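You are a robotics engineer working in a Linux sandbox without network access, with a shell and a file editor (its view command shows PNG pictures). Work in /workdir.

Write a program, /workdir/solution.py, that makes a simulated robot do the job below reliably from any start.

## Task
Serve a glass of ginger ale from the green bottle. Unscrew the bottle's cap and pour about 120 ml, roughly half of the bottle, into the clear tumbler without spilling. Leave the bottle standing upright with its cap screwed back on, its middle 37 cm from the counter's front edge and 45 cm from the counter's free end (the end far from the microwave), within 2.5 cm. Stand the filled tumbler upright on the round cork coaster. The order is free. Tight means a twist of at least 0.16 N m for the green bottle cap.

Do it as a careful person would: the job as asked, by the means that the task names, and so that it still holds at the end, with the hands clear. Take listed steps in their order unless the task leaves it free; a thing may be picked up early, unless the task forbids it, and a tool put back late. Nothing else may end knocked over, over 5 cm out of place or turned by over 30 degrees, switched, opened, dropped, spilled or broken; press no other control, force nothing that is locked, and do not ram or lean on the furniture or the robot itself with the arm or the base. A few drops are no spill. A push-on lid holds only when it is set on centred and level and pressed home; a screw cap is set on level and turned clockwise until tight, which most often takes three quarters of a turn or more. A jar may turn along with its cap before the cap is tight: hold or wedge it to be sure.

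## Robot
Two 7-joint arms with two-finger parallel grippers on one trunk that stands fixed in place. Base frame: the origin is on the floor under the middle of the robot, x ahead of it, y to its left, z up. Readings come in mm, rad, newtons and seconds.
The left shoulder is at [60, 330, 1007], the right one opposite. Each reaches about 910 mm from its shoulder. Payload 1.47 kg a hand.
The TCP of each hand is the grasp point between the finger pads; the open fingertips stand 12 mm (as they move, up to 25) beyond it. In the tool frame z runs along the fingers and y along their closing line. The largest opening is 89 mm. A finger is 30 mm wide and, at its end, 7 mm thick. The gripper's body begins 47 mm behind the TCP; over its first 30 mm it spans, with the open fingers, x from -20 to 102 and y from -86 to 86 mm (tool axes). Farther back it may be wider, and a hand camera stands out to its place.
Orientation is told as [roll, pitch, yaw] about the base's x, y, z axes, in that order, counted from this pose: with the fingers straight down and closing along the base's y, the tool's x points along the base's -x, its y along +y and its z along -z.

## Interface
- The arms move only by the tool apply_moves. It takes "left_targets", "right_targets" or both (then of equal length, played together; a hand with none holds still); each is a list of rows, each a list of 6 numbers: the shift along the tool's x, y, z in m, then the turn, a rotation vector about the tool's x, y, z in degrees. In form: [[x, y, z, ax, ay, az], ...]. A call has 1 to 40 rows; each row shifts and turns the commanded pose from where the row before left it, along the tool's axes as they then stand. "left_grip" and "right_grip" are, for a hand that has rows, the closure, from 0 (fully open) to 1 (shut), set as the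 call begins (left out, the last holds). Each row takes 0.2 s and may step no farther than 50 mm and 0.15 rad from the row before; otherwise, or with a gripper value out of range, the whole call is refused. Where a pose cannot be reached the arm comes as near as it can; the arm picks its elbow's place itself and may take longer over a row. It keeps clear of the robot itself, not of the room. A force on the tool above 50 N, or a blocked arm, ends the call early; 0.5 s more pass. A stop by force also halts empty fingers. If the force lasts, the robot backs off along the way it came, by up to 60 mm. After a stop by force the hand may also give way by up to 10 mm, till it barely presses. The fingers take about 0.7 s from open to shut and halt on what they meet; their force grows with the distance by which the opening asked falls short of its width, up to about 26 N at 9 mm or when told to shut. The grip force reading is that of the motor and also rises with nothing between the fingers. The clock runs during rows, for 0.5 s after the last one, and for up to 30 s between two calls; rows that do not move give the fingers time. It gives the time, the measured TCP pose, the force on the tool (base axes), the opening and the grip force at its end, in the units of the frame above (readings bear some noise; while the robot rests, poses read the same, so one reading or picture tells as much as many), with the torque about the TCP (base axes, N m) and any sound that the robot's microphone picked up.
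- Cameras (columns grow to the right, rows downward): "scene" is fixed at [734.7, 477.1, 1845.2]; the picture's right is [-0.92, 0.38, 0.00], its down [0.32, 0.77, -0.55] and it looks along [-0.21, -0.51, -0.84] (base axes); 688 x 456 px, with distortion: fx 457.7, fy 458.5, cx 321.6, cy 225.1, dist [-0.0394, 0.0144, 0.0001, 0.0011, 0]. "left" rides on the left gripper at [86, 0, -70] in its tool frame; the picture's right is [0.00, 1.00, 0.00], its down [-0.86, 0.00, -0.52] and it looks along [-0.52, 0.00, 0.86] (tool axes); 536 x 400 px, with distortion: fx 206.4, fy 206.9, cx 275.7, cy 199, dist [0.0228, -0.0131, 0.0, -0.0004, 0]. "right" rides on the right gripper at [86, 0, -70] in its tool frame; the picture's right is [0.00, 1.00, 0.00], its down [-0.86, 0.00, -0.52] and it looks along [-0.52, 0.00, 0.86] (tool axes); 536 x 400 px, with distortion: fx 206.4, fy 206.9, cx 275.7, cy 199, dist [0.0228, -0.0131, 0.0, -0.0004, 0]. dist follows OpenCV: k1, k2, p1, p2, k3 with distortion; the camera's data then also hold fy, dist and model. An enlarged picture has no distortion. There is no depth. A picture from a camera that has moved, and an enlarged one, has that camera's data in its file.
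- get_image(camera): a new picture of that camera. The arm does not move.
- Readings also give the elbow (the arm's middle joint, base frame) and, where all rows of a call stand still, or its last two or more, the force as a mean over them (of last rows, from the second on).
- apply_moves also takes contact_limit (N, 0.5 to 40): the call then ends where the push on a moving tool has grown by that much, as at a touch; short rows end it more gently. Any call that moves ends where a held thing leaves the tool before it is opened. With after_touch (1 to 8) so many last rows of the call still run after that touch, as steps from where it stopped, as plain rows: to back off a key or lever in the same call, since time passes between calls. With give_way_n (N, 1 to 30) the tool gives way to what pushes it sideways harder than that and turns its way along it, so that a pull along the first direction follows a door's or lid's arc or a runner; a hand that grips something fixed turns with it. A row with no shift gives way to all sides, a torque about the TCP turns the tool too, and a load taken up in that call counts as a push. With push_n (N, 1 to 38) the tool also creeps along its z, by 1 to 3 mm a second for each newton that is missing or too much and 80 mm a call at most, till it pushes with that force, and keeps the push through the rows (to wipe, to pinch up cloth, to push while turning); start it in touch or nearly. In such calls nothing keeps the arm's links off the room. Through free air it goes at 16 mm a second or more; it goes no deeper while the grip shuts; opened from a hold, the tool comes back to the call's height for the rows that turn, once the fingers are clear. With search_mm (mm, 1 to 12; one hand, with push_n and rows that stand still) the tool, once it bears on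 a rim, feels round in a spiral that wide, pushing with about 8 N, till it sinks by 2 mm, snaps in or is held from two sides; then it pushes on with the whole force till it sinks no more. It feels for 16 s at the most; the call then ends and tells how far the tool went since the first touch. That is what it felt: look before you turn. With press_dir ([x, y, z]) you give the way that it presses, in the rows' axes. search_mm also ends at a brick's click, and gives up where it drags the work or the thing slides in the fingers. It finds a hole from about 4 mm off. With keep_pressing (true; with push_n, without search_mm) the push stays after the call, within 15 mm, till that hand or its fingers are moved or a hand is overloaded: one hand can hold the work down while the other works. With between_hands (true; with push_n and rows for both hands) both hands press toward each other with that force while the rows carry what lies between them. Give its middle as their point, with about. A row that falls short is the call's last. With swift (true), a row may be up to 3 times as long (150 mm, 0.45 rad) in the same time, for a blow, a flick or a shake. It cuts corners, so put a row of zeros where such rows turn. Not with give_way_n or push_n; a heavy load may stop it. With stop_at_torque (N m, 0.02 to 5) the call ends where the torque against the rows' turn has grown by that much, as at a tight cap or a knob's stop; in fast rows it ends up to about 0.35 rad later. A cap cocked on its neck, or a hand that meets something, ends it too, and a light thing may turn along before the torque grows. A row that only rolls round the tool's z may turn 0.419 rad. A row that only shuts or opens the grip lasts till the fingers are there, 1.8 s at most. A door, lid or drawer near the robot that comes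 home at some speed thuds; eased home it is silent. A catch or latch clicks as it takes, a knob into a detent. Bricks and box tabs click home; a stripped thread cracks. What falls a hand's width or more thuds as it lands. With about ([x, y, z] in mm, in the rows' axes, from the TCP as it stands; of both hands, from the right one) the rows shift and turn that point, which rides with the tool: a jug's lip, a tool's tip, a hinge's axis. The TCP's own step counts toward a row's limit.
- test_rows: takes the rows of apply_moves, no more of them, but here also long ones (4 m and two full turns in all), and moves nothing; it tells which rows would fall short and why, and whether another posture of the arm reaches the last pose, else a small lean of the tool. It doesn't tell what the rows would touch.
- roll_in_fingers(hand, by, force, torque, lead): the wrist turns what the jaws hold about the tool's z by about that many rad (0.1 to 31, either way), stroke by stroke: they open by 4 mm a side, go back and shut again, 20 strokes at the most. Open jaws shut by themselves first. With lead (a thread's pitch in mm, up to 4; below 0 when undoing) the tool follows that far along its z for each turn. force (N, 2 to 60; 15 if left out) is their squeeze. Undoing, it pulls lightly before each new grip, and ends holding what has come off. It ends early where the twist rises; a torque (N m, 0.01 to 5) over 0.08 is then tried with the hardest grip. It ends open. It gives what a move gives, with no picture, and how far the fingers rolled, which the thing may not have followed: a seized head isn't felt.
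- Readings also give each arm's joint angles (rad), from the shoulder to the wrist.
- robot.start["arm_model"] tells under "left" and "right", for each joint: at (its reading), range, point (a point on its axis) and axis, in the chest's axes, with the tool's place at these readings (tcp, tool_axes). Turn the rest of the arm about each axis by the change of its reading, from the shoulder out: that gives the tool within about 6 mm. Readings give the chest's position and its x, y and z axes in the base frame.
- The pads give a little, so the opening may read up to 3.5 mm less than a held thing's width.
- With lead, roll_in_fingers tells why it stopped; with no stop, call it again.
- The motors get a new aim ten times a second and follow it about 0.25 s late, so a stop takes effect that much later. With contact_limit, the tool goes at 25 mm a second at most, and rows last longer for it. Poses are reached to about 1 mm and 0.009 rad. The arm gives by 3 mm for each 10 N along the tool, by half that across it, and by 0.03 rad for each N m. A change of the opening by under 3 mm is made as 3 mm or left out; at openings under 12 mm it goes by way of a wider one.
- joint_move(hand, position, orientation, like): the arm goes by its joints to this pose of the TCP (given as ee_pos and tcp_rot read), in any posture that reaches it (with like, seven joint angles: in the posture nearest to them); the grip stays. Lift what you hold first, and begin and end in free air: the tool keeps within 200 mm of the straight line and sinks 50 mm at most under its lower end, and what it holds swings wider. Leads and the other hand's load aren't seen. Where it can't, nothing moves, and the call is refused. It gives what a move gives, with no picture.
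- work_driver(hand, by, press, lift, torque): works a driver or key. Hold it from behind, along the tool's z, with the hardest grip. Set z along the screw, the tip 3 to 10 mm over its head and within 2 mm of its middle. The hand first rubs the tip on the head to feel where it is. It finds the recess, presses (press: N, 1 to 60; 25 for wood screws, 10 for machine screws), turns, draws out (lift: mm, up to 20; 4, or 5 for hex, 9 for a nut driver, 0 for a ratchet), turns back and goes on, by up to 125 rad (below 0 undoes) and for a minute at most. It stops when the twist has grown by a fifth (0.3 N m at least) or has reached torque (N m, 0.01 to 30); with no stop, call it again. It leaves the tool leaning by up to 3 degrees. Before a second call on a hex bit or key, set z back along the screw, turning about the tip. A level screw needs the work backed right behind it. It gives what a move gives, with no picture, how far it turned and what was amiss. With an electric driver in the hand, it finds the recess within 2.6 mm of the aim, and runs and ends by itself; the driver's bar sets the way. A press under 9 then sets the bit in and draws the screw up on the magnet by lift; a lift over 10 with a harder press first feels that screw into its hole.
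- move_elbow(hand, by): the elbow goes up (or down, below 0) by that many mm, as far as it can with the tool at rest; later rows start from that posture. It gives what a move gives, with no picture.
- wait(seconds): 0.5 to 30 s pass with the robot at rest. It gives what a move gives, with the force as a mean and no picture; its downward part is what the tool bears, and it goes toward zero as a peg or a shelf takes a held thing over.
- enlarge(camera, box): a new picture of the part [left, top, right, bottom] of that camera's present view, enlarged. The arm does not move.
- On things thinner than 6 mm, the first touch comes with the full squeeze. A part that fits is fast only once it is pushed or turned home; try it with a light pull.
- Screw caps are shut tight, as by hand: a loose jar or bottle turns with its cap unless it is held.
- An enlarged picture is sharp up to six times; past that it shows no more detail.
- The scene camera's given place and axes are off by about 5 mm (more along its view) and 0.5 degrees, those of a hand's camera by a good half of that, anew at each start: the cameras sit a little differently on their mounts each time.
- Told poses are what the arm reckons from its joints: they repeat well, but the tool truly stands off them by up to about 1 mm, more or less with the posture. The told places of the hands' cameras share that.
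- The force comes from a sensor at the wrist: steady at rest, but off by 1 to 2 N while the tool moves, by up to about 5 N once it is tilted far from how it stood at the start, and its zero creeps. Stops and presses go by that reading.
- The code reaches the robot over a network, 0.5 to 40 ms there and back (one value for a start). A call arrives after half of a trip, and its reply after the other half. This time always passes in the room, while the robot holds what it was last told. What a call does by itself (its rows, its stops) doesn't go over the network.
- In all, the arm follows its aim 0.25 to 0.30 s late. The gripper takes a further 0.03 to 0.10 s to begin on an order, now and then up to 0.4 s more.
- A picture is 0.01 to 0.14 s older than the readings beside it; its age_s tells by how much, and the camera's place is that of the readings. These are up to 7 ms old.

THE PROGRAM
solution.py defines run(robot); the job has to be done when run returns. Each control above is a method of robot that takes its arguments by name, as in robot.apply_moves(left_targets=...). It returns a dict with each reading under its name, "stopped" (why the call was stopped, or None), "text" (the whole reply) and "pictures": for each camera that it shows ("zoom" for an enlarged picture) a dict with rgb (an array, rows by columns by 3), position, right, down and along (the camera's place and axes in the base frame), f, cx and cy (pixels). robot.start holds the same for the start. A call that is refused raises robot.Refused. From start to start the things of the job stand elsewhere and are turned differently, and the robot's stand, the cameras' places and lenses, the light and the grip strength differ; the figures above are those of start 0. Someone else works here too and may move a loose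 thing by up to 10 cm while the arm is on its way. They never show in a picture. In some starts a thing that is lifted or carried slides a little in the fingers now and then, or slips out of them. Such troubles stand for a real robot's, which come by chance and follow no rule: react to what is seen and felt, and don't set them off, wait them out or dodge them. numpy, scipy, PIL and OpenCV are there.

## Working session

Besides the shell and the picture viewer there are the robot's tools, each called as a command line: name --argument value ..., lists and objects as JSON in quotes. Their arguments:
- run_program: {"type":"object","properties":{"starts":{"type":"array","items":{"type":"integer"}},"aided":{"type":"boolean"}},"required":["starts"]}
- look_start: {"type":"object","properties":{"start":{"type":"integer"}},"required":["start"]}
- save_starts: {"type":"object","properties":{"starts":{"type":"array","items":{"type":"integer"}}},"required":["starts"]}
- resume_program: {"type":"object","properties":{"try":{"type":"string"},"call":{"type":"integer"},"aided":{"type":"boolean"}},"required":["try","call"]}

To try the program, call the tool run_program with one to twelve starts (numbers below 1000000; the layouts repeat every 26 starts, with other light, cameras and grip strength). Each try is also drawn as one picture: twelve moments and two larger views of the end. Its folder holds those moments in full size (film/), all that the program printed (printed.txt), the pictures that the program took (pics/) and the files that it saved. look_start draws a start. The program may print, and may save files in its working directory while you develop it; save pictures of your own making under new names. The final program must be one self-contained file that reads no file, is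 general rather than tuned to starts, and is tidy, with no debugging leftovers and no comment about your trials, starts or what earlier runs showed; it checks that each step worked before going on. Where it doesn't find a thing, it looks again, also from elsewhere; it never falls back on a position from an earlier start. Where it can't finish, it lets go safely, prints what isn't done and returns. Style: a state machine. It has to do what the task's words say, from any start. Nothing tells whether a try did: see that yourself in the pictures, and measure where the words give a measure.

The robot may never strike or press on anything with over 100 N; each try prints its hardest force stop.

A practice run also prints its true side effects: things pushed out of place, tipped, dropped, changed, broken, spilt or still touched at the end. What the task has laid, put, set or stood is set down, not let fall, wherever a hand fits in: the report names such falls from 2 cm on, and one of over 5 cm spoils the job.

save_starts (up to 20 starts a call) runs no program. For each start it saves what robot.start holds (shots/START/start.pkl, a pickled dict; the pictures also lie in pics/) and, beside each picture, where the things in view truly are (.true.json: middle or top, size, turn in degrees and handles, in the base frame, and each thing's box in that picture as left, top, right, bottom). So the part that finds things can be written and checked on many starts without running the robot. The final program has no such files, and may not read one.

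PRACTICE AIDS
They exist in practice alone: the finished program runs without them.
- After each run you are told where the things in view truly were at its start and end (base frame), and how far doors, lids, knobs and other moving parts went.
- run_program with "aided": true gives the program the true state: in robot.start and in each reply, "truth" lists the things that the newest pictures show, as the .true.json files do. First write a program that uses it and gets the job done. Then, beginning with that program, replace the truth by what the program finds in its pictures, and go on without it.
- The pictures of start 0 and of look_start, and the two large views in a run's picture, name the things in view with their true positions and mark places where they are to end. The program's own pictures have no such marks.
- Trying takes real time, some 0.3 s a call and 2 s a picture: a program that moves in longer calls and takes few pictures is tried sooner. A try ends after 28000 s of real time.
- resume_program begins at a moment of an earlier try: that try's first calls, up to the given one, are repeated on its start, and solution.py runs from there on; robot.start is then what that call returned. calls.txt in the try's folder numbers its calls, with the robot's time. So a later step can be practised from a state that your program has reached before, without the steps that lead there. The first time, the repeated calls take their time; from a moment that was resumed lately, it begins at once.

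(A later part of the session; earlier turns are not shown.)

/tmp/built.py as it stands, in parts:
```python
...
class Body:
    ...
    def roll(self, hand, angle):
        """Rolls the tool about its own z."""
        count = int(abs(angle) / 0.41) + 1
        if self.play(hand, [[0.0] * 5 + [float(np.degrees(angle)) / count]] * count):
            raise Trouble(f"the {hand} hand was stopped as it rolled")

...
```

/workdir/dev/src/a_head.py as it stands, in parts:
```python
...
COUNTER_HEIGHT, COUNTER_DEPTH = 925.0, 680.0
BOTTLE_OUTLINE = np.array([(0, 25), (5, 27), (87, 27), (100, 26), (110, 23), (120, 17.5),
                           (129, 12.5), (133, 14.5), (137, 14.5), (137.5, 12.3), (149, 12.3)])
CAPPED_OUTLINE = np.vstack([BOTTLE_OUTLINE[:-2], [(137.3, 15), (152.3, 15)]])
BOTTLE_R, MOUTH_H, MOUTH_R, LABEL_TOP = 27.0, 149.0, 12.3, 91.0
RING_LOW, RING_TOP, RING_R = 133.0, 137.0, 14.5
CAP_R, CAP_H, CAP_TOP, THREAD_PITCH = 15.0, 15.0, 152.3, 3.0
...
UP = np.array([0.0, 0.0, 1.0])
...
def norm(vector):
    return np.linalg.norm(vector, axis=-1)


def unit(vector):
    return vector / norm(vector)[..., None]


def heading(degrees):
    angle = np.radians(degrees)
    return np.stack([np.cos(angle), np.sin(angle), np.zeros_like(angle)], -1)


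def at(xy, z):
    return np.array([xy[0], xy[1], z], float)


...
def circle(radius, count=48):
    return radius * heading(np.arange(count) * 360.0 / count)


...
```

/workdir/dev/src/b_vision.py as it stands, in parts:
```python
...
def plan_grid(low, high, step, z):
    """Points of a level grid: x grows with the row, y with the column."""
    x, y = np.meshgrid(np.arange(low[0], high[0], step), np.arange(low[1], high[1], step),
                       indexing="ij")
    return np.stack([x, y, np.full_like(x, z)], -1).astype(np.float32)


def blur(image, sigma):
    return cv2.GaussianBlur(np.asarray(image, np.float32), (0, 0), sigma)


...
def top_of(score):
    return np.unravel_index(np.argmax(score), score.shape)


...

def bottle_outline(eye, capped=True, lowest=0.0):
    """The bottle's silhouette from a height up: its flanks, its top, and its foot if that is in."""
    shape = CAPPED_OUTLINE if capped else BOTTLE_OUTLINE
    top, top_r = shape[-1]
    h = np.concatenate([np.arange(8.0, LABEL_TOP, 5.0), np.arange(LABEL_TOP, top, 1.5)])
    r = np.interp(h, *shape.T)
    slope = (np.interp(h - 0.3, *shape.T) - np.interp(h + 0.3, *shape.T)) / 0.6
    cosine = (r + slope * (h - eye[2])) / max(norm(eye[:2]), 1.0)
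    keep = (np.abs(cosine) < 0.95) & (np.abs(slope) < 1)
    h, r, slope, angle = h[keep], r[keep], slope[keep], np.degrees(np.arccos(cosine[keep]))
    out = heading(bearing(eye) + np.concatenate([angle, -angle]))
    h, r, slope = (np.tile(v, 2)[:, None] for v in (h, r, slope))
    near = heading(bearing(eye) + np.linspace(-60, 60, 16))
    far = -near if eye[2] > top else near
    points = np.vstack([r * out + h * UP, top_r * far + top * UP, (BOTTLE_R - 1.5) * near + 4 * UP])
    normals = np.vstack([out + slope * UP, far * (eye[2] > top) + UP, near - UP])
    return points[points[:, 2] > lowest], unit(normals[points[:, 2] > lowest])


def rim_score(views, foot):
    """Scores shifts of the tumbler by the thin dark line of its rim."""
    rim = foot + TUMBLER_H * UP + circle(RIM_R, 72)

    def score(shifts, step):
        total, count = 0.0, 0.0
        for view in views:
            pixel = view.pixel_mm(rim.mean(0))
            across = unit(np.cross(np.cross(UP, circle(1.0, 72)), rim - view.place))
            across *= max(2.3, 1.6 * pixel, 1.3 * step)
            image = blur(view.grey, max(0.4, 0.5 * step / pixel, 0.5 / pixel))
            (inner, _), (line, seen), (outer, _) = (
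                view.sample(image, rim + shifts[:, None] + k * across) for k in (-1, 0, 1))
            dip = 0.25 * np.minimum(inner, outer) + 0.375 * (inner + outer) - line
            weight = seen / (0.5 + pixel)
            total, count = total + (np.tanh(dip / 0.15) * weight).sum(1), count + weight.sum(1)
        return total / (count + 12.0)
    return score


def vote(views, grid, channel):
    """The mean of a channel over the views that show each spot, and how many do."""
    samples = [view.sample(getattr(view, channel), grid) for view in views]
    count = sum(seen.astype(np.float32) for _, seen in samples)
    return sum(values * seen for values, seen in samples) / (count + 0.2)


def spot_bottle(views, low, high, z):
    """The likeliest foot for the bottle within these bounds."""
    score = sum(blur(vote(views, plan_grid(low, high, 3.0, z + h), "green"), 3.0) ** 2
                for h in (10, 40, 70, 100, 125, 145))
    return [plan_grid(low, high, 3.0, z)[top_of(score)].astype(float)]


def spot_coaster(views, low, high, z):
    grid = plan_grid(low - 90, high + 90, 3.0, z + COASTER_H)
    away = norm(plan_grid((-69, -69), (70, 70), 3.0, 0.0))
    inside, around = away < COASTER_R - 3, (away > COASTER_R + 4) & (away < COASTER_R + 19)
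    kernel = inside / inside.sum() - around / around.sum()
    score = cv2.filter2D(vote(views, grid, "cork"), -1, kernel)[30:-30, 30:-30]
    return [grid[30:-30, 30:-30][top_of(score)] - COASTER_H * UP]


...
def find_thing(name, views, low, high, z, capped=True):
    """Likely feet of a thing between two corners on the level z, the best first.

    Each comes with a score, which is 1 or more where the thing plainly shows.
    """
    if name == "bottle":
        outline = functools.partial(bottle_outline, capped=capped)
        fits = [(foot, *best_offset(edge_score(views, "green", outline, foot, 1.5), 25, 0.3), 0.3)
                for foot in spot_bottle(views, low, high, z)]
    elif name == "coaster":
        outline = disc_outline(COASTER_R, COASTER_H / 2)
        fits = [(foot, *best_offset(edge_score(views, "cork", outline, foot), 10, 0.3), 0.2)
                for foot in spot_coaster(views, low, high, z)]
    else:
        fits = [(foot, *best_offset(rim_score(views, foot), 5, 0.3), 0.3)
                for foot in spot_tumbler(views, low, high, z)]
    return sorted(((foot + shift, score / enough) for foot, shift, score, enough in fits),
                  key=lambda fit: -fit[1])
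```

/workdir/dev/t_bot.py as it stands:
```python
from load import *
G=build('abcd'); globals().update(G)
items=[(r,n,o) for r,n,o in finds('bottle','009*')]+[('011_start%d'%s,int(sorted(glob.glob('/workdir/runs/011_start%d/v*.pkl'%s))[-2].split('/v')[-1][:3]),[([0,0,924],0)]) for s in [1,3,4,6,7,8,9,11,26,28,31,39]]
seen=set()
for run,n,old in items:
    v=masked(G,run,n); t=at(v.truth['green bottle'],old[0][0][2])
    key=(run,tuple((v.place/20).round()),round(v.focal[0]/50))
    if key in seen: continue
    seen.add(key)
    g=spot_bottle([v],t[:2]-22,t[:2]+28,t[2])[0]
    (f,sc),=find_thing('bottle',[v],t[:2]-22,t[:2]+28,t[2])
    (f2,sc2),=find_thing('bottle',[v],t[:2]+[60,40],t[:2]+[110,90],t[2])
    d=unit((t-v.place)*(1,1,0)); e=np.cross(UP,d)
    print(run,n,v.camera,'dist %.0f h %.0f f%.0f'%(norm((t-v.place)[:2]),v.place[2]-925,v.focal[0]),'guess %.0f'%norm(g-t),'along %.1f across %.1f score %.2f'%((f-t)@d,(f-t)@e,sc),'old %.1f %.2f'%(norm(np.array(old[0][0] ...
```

```bash
cd /workdir/dev && python3 - <<'E'
p='src/b_vision.py'; s=open(p).read()
a=s.index('def bottle_outline('); b=s.index('def rim_score(')
s=s[:a]+'''def bottle_outline(eye, capped=True, lowest=-1.0):
    """The bottle's silhouette from a height up, put together from those of its convex parts."""
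    along = unit(BOTTLE_BODY[-1, 0] / 2 * UP - eye)
    right = unit(np.cross(along, UP + 1e-3 * heading(30.0)))
    plane = np.array([right, np.cross(along, right)])

    def flat(points):
        return (1000 * (points - eye) @ plane.T / ((points - eye) @ along)[:, None]).astype(np.float32)

    hulls = []
    for part in (BOTTLE_BODY, BOTTLE_CAP if capped else BOTTLE_NECK):
        cloud = np.vstack([circle(r) + h * UP for h, r in part])
        hulls.append(cloud[cv2.convexHull(flat(cloud), returnPoints=False)[:, 0]])
    points, normals = [], []
    for corners, other in zip(hulls, map(flat, hulls[::-1])):
        loop = np.vstack([corners, corners[:1]])
        way = np.concatenate([[0], np.cumsum(norm(np.diff(loop, axis=0)))])
        rim = np.column_stack([np.interp(np.arange(0, way[-1], 2.0), way, v) for v in loop.T])
        out = unit(np.cross(np.roll(rim, -1, 0) - np.roll(rim, 1, 0), rim - eye))
        keep = [cv2.pointPolygonTest(other, spot.tolist(), False) < 0 for spot in flat(rim + 2 * out)]
        keep &= rim[:, 2] > lowest
        points.append(rim[keep])
        normals.append(out[keep])
    return np.vstack(points), np.vstack(normals)


'''+s[b:]
s=s.replace('''    score = sum(blur(vote(views, plan_grid(low, high, 3.0, z + h), "green"), 3.0) ** 2
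                for h in (10, 40, 70, 100, 125, 145))''','''    score = sum(blur(vote(views, plan_grid(low, high, 3.0, z + h), "green"), 3.0) ** 2
                * (1 if 0 < h < CAP_TOP else -1) for h in (-70, -40, 8, 40, 70, 100, 125, 145, 180))''')
s=s.replace('foot, 1.5), 25, 0.3), 0.3)','foot, 1.5), 40, 0.3), 0.35)')
open(p,'w').write(s)
p='src/a_head.py'; s=open(p).read()
a=s.index('BOTTLE_OUTLINE = '); b=s.index('BOTTLE_R, MOUTH_H')
s=s[:a]+'''BOTTLE_BODY = np.array([(0, 23), (6, 27), (87, 27), (100, 26), (110, 23), (120, 17.3), (130, 12)])
BOTTLE_NECK = np.array([(130, 12.3), (149, 12.3)])
BOTTLE_CAP = np.array([(133, 14.5), (137.3, 15), (151, 15), (152, 14)])
'''+s[b:]
open(p,'w').write(s)
E
sed -i 's/g=spot_bottle(\[v\],t\[:2\]-22,t\[:2\]+28,t\[2\])/g=spot_bottle([v],t[:2]-112,t[:2]+128,t[2])/; s/find_thing(.bottle.,\[v\],t\[:2\]-22,t\[:2\]+28,t\[2\])/find_thing("bottle",[v],t[:2]-112,t[:2]+128,t[2])/; s/t\[:2\]+\[60,40\],t\[:2\]+\[110,90\]/t[:2]+[70,50],t[:2]+[120,100]/' t_bot.py; python3 t_bot.py | cut -c1-130
```

```text
009_start0 14 right dist 15 h 327 f678 guess 4 along 0.7 across 1.1 score 1.69 old 1.1 1.38 false 0.08
009_start0 16 right dist 14 h 326 f667 guess 4 along 0.4 across 0.7 score 1.62 old 0.8 1.50 false 0.07
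009_start0 26 right dist 14 h 328 f678 guess 4 along 0.6 across 0.9 score 1.39 old 3.0 1.02 false 0.19
009_start0 29 right dist 145 h 316 f562 guess 6 along 3.2 across -0.7 score 1.73 old 3.2 1.16 false 0.23
009_start0 31 right dist 139 h 158 f355 guess 2 along 3.4 across -1.3 score 1.56 old 1.7 1.12 false 0.00
009_start0 98 right dist 144 h 316 f558 guess 4 along 2.5 across -1.6 score 1.71 old 3.1 1.21 false 0.06
009_start0 100 right dist 139 h 158 f352 guess 2 along 3.1 across -1.2 score 1.55 old 2.1 1.44 false 0.46
009_start0 110 right dist 143 h 159 f352 guess 2 along 2.5 across -0.4 score 1.66 old 3.9 1.01 false 0.61
009_start0 114 scene dist 729 h 921 f2709 guess 5 along -0.1 across -0.5 score 2.01 old 5.3 1.33 false 0.32
009_start13 32 right dist 140 h 315 f554 guess 24 along 0.1 across 0.2 score 2.02 old 3.4 0.90 false 0.52
009_start13 33 right dist 140 h 315 f309 guess 24 along -0.0 across 0.4 score 1.88 old 3.8 1.89 false 0.52
009_start13 35 right dist 143 h 157 f345 guess 135 along 126.5 across 13.8 score 0.41 old 15.6 0.70 false 0.41
009_start13 36 right dist 144 h 157 f195 guess 135 along 126.1 across 14.1 score 0.37 old 131.0 0.36 false 0.37
009_start13 100 right dist 145 h 157 f346 guess 111 along 131.9 across 15.6 score 0.39 old 19.3 0.51 false 0.47
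009_start13 101 right dist 145 h 157 f195 guess 111 along 131.3 across 15.7 score 0.51 old 110.1 0.47 false 0.31
009_start13 103 right dist 145 h 315 f558 guess 26 along 0.9 across 1.1 score 1.86 old 1.9 1.38 false 0.11
009_start13 119 right dist 141 h 315 f315 guess 23 along 0.4 across 1.3 score 1.67 old 4.5 1.78 false 0.04
009_start13 171 right dist 143 h 314 f554 guess 26 along 0.7 across 1.3 score 1.82 old 1.8 1.18 false 0.07
009_start13 173 right dist 139 h 157 f345 guess 126 along 122.9 across 14.8 score 0.40 old 16.6 0.58 false 0.31
009_start13 174 right dist 139 h 157 f195 guess 126 along 122.1 across 15.0 score 0.49 old 80.9 0.62 false 0.37
009_start13 191 right dist 138 h 315 f310 guess 23 along 0.4 across 1.3 score 1.68 old 4.4 1.78 false 0.08
009_start13 343 right dist 142 h 158 f345 guess 134 along 124.7 across 14.2 score 0.40 old 12.7 0.81 false 0.40
009_start13 344 right dist 142 h 158 f195 guess 133 along 124.9 across 14.7 score 0.36 old 124.0 0.47 false 0.53
009_start2 31 right dist 144 h 316 f566 guess 10 along -0.2 across 0.2 score 1.99 old 1.6 1.38 false 0.30
009_start2 33 right dist 144 h 159 f352 guess 8 along -1.0 across -0.4 score 1.98 old 4.1 1.23 false 0.34
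009_start2 43 right dist 140 h 158 f353 guess 4 along 0.2 across 0.5 score 2.04 old 8.2 1.07 false 0.00
009_start2 47 right dist 134 h 314 f558 guess 11 along 0.3 across 0.7 score 1.86 old 0.8 1.27 false 0.00
009_start2 49 right dist 144 h 159 f354 guess 4 along -0.0 across 0.1 score 1.90 old 4.3 1.10 false 0.32
009_start2 96 right dist 142 h 158 f195 guess 4 along 0.8 across -0.1 score 1.86 old 86.1 0.42 false 0.32
009_start2 121 right dist 48 h 334 f732 guess 3 along -1.3 across -0.6 score 1.37 old 3.5 1.13 false 0.10
009_start2 123 right dist 44 h 320 f689 guess 3 along 2.5 across 0.6 score 1.38 old 2.9 1.41 false 0.06
009_start2 133 right dist 45 h 320 f689 guess 3 along 2.3 across -0.1 score 1.37 old 2.5 0.93 false 0.06
009_start2 134 right dist 45 h 320 f234 guess 3 along 1.6 across -0.5 score 1.41 old 3.4 1.37 false 0.00
009_start2 138 scene dist 262 h 959 f2583 guess 6 along 0.2 across 0.1 score 1.76 old 0.6 1.30 false 0.25
009_start5 33 right dist 106 h 334 f678 guess 11 along 0.4 across -0.7 score 1.86 old 1.2 1.48 false 0.07
009_start5 35 right dist 106 h 298 f587 guess 11 along 0.5 across -0.9 score 1.87 old 1.3 1.37 false 0.05
009_start5 45 right dist 107 h 297 f594 guess 10 along 1.2 across -0.5 score 1.83 old 0.4 1.33 false 0.42
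009_start5 50 right dist 148 h 316 f569 guess 8 along 1.0 across -1.8 score 1.63 old 2.1 1.18 false 0.07
009_start5 52 right dist 150 h 157 f363 guess 111 along 64.0 across 10.5 score 0.41 old 2.7 1.31 false 0.00
009_start5 102 right dist 152 h 315 f569 guess 8 along 1.6 across -0.8 score 1.67 old 5.4 0.81 false 0.06
009_start5 103 right dist 152 h 315 f327 guess 8 along 2.0 across -0.8 score 1.51 old 0.9 1.40 false 0.04
009_start5 105 right dist 149 h 158 f363 guess 109 along 57.2 across 10.2 score 0.47 old 2.3 1.36 false 0.00
009_start5 115 right dist 151 h 158 f363 guess 110 along 51.5 across 8.9 score 0.46 old 3.6 1.32 false 0.42
011_start1 15 right dist 140 h 157 f345 guess 1 along -0.7 across -2.2 score 1.54 old 773.0 0.00 false 0.64
011_start3 15 right dist 147 h 160 f361 guess 112 along 122.9 across -1.2 score 0.37 old 816.5 0.00 false 0.36
011_start4 23 right dist 145 h 160 f356 guess 2 along -0.6 across -0.9 score 2.03 old 707.2 0.00 false 0.40
011_start6 15 right dist 139 h 160 f342 guess 8 along -1.7 across 0.3 score 1.74 old 801.1 0.00 false 0.39
011_start7 16 right dist 136 h 161 f348 guess 1 along 0.7 across -0.1 score 1.60 old 673.6 0.00 false 0.41
011_start8 15 right dist 143 h 156 f350 guess 2 along 0.4 across -0.0 score 1.77 old 734.9 0.00 false 0.33
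011_start9 16 right dist 139 h 156 f345 guess 4 along -0.8 across -0.5 score 1.84 old 788.4 0.00 false 0.46
011_start11 15 right dist 147 h 159 f356 guess 108 along 84.7 across -19.2 score 0.52 old 861.3 0.00 false 0.52
011_start26 15 right dist 145 h 163 f360 guess 2 along 0.2 across -0.3 score 2.03 old 764.3 0.00 false 0.78
011_start28 15 right dist 142 h 158 f345 guess 8 along -1.0 across -1.5 score 2.08 old 834.5 0.00 false 0.34
011_start31 15 right dist 139 h 158 f346 guess 6 along -0.8 across -1.2 score 1.91 old 946.9 0.00 false 0.29
011_start39 16 right dist 135 h 155 f332 guess 4 along 0.3 across 0.2 score 1.83 old 750.5 0.00 false 0.56
```

```bash
cd /workdir/dev && python3 - <<'E'
p='src/b_vision.py'; s=open(p).read()
a=s.index('def spot_bottle('); b=s.index('def spot_coaster(')
s=s[:a]+'''def spot_bottle(views, low, high, z):
    """The likeliest feet for the bottle within these bounds, some way apart."""
    grid, feet = plan_grid(low, high, 3.0, z), []
    score = sum(blur(vote(views, grid + h * UP, "green"), 3.0) ** 2 * (1 if 0 < h < CAP_TOP else -0.5)
                for h in (-50, 8, 20, 85, 100, 125, 145, 180))
    while len(feet) < 4 and score.max() > 0:
        feet.append(grid[top_of(score)].astype(float))
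        score[norm(grid - feet[-1]) < 50] = 0
    return feet or [at((low + high) / 2, z)]


'''+s[b:]
open(p,'w').write(s)
E
sed -i 's/(f,sc),=find/(f,sc),*_=find/; s/(f2,sc2),=find/(f2,sc2),*_=find/' t_bot.py; time python3 t_bot.py | cut -c1-130 | awk '{print $1,$2,$5,$7,$10,$12,$14,$16,$21}' | column -c 200
```

```text
bash: column: command not found

real	0m42.154s
user	0m30.845s
sys	0m12.603s
```

```bash
cd /workdir/dev && python3 t_bot.py | awk '{printf "%s %s d%s g%s a%s c%s S%s f%s\n", $1,$2,$5,$10,$12,$14,$16,$21}' | paste - - - ; cat t_vis.py; grep -n "BOTTLE_OUTLINE\|CAPPED_OUT" src/*.py
```

```text
009_start0 14 d15 g4 a0.7 c1.0 S1.68 f0.00	009_start0 16 d14 g1 a-0.1 c0.8 S1.61 f0.00	009_start0 26 d14 g1 a0.5 c0.9 S1.47 f0.00
009_start0 29 d145 g1 a3.4 c-0.8 S1.77 f0.00	009_start0 31 d139 g8 a3.5 c-1.4 S1.57 f0.40	009_start0 98 d144 g1 a2.4 c-1.7 S1.77 f0.00
009_start0 100 d139 g125 a3.1 c-1.2 S1.56 f0.46	009_start0 110 d143 g9 a2.4 c-0.4 S1.68 f0.61	009_start0 114 d729 g14 a-0.1 c-0.6 S2.02 f0.00
009_start13 32 d140 g22 a-0.1 c0.3 S2.05 f0.78	009_start13 33 d140 g22 a0.0 c0.4 S1.90 f0.52	009_start13 35 d143 g177 a-0.4 c-0.2 S2.01 f0.50
009_start13 36 d144 g177 a-0.5 c-0.1 S1.91 f0.72	009_start13 100 d145 g118 a0.8 c0.7 S2.01 f0.47	009_start13 101 d145 g118 a0.7 c1.1 S1.76 f0.31
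009_start13 103 d145 g23 a1.1 c1.2 S1.87 f0.00	009_start13 119 d141 g20 a0.3 c1.2 S1.68 f0.00	009_start13 171 d143 g20 a0.6 c1.4 S1.82 f0.00
009_start13 173 d139 g127 a0.0 c0.4 S1.91 f0.31	009_start13 174 d139 g126 a0.1 c0.8 S1.76 f0.37	009_start13 191 d138 g17 a0.5 c1.3 S1.67 f0.00
009_start13 343 d142 g135 a-0.4 c0.3 S2.02 f0.48	009_start13 344 d142 g135 a-0.3 c0.5 S1.90 f0.53	009_start2 31 d144 g6 a-0.5 c0.2 S2.08 f0.78
009_start2 33 d144 g65 a-0.9 c-0.4 S2.04 f0.39	009_start2 43 d140 g2 a0.2 c0.5 S2.06 f0.00	009_start2 47 d134 g8 a0.3 c0.5 S1.91 f0.07
009_start2 49 d144 g5 a-0.2 c0.1 S1.92 f0.40	009_start2 96 d142 g5 a0.6 c-0.1 S1.88 f0.44	009_start2 121 d48 g3 a-0.5 c1.0 S1.48 f0.07
009_start2 123 d44 g3 a-1.1 c0.4 S1.61 f0.07	009_start2 133 d45 g3 a-0.7 c0.0 S1.65 f0.07	009_start2 134 d45 g3 a0.6 c-0.2 S1.45 f0.06
009_start2 138 d262 g6 a0.2 c0.1 S1.82 f0.23	009_start5 33 d106 g7 a0.3 c-0.8 S1.88 f0.00	009_start5 35 d106 g7 a0.3 c-0.8 S1.89 f0.00
009_start5 45 d107 g7 a1.1 c-0.5 S1.85 f0.00	009_start5 50 d148 g6 a1.0 c-2.0 S1.69 f0.00	009_start5 52 d150 g116 a0.3 c-1.2 S1.76 f0.00
009_start5 102 d152 g6 a1.6 c-0.9 S1.73 f0.00	009_start5 103 d152 g8 a2.0 c-0.8 S1.55 f0.00	009_start5 105 d149 g111 a0.3 c-0.7 S1.79 f0.18
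009_start5 115 d151 g115 a-1.0 c-1.1 S1.81 f0.48	011_start1 15 d140 g9 a-0.8 c-2.1 S1.56 f0.63	011_start3 15 d147 g109 a-1.7 c0.9 S2.25 f0.37
011_start4 23 d145 g111 a-0.7 c-0.9 S2.03 f0.00	011_start6 15 d139 g5 a-1.6 c0.3 S1.76 f0.39	011_start7 16 d136 g11 a0.6 c-0.1 S1.62 f0.00
011_start8 15 d143 g165 a0.4 c0.0 S1.79 f0.69	011_start9 16 d139 g143 a-0.9 c-0.5 S1.85 f0.59	011_start11 15 d147 g114 a-1.8 c-1.7 S2.19 f0.52
011_start26 15 d145 g9 a0.2 c-0.3 S2.05 f0.56	011_start28 15 d142 g11 a-1.3 c-1.5 S2.13 f0.46	011_start31 15 d139 g5 a0.3 c-1.2 S1.94 f0.75
011_start39 16 d135 g7 a0.4 c0.2 S1.84 f0.56		
from t_cal import *
ims=[]
for s in [3,5,10,12,21,16]:
    V,mounts=survey(f'../runs/007_start{s}'); T=truth(s)
    t=time.time(); z=calibrate(V,mounts); t1=time.time()
    print(s,round(z,2),{n:np.r_[m[:3],np.degrees(m[3:])].round(1).tolist() for n,m in mounts.items()})
    grid,ag=bare_top(V,z); c=find_corner(V,grid,ag); cl=find_clutter(V,grid,ag,c); t2=time.time()
    print('   corner err',c[:2]-T['corner'])
    lo,hi=c[:2]+20,np.array([c[0]+660,650])
    b=spot_bottle(V,lo,hi,z)[0]; d,sc=best_offset(edge_score(V,'green',bottle_outline,b),20,0.3); t3=time.time()
    print('   bottle',b[:2]-T['bottle'],(b+d)[:2]-T['bottle'],round(sc,2))
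    b=spot_coaster(V,lo,hi,z)[0]; d,sc=best_offset(edge_score(V,'cork',disc_outline(COASTER_R,COASTER_H/2),b),10,0.3); t4=time.time()
    print('   coaster',b[:2]-T['coaster'],(b+d)[:2]-T['coaster'],round(sc,2))
    for b in spot_tumbler(V,lo,hi,z):
        d,sc=best_offset(rim_score(V,b),6,0.3)
        print('   tumbler',b[:2]-T['tumbler'],(b+d)[:2]-T['tumbler'],round(sc,2))
    print('   times',np.diff([t,t1,t2,t3,t4,time.time()]))
    im=cv2.cvtColor((np.clip(ag.max(0),0,1)*255).astype(np.uint8),cv2.COLOR_GRAY2BGR); im[cl]=(0,0,255)
    tt=pickle.load(open(f'../runs/007_start{s}/v3_left.pkl','rb'))['truth']
    for k,t in tt.items():
        if 'centre' in t and t['centre'][2]>925: cv2.circle(im,tuple(int(x) for x in ((np.array(t['centre'][:2])-SURVEY_LOW)/3)[::-1]),9,(0,200,0),1)
    ims.append(im)
sheet(ims,'../my/a.png',2,900,450)
```

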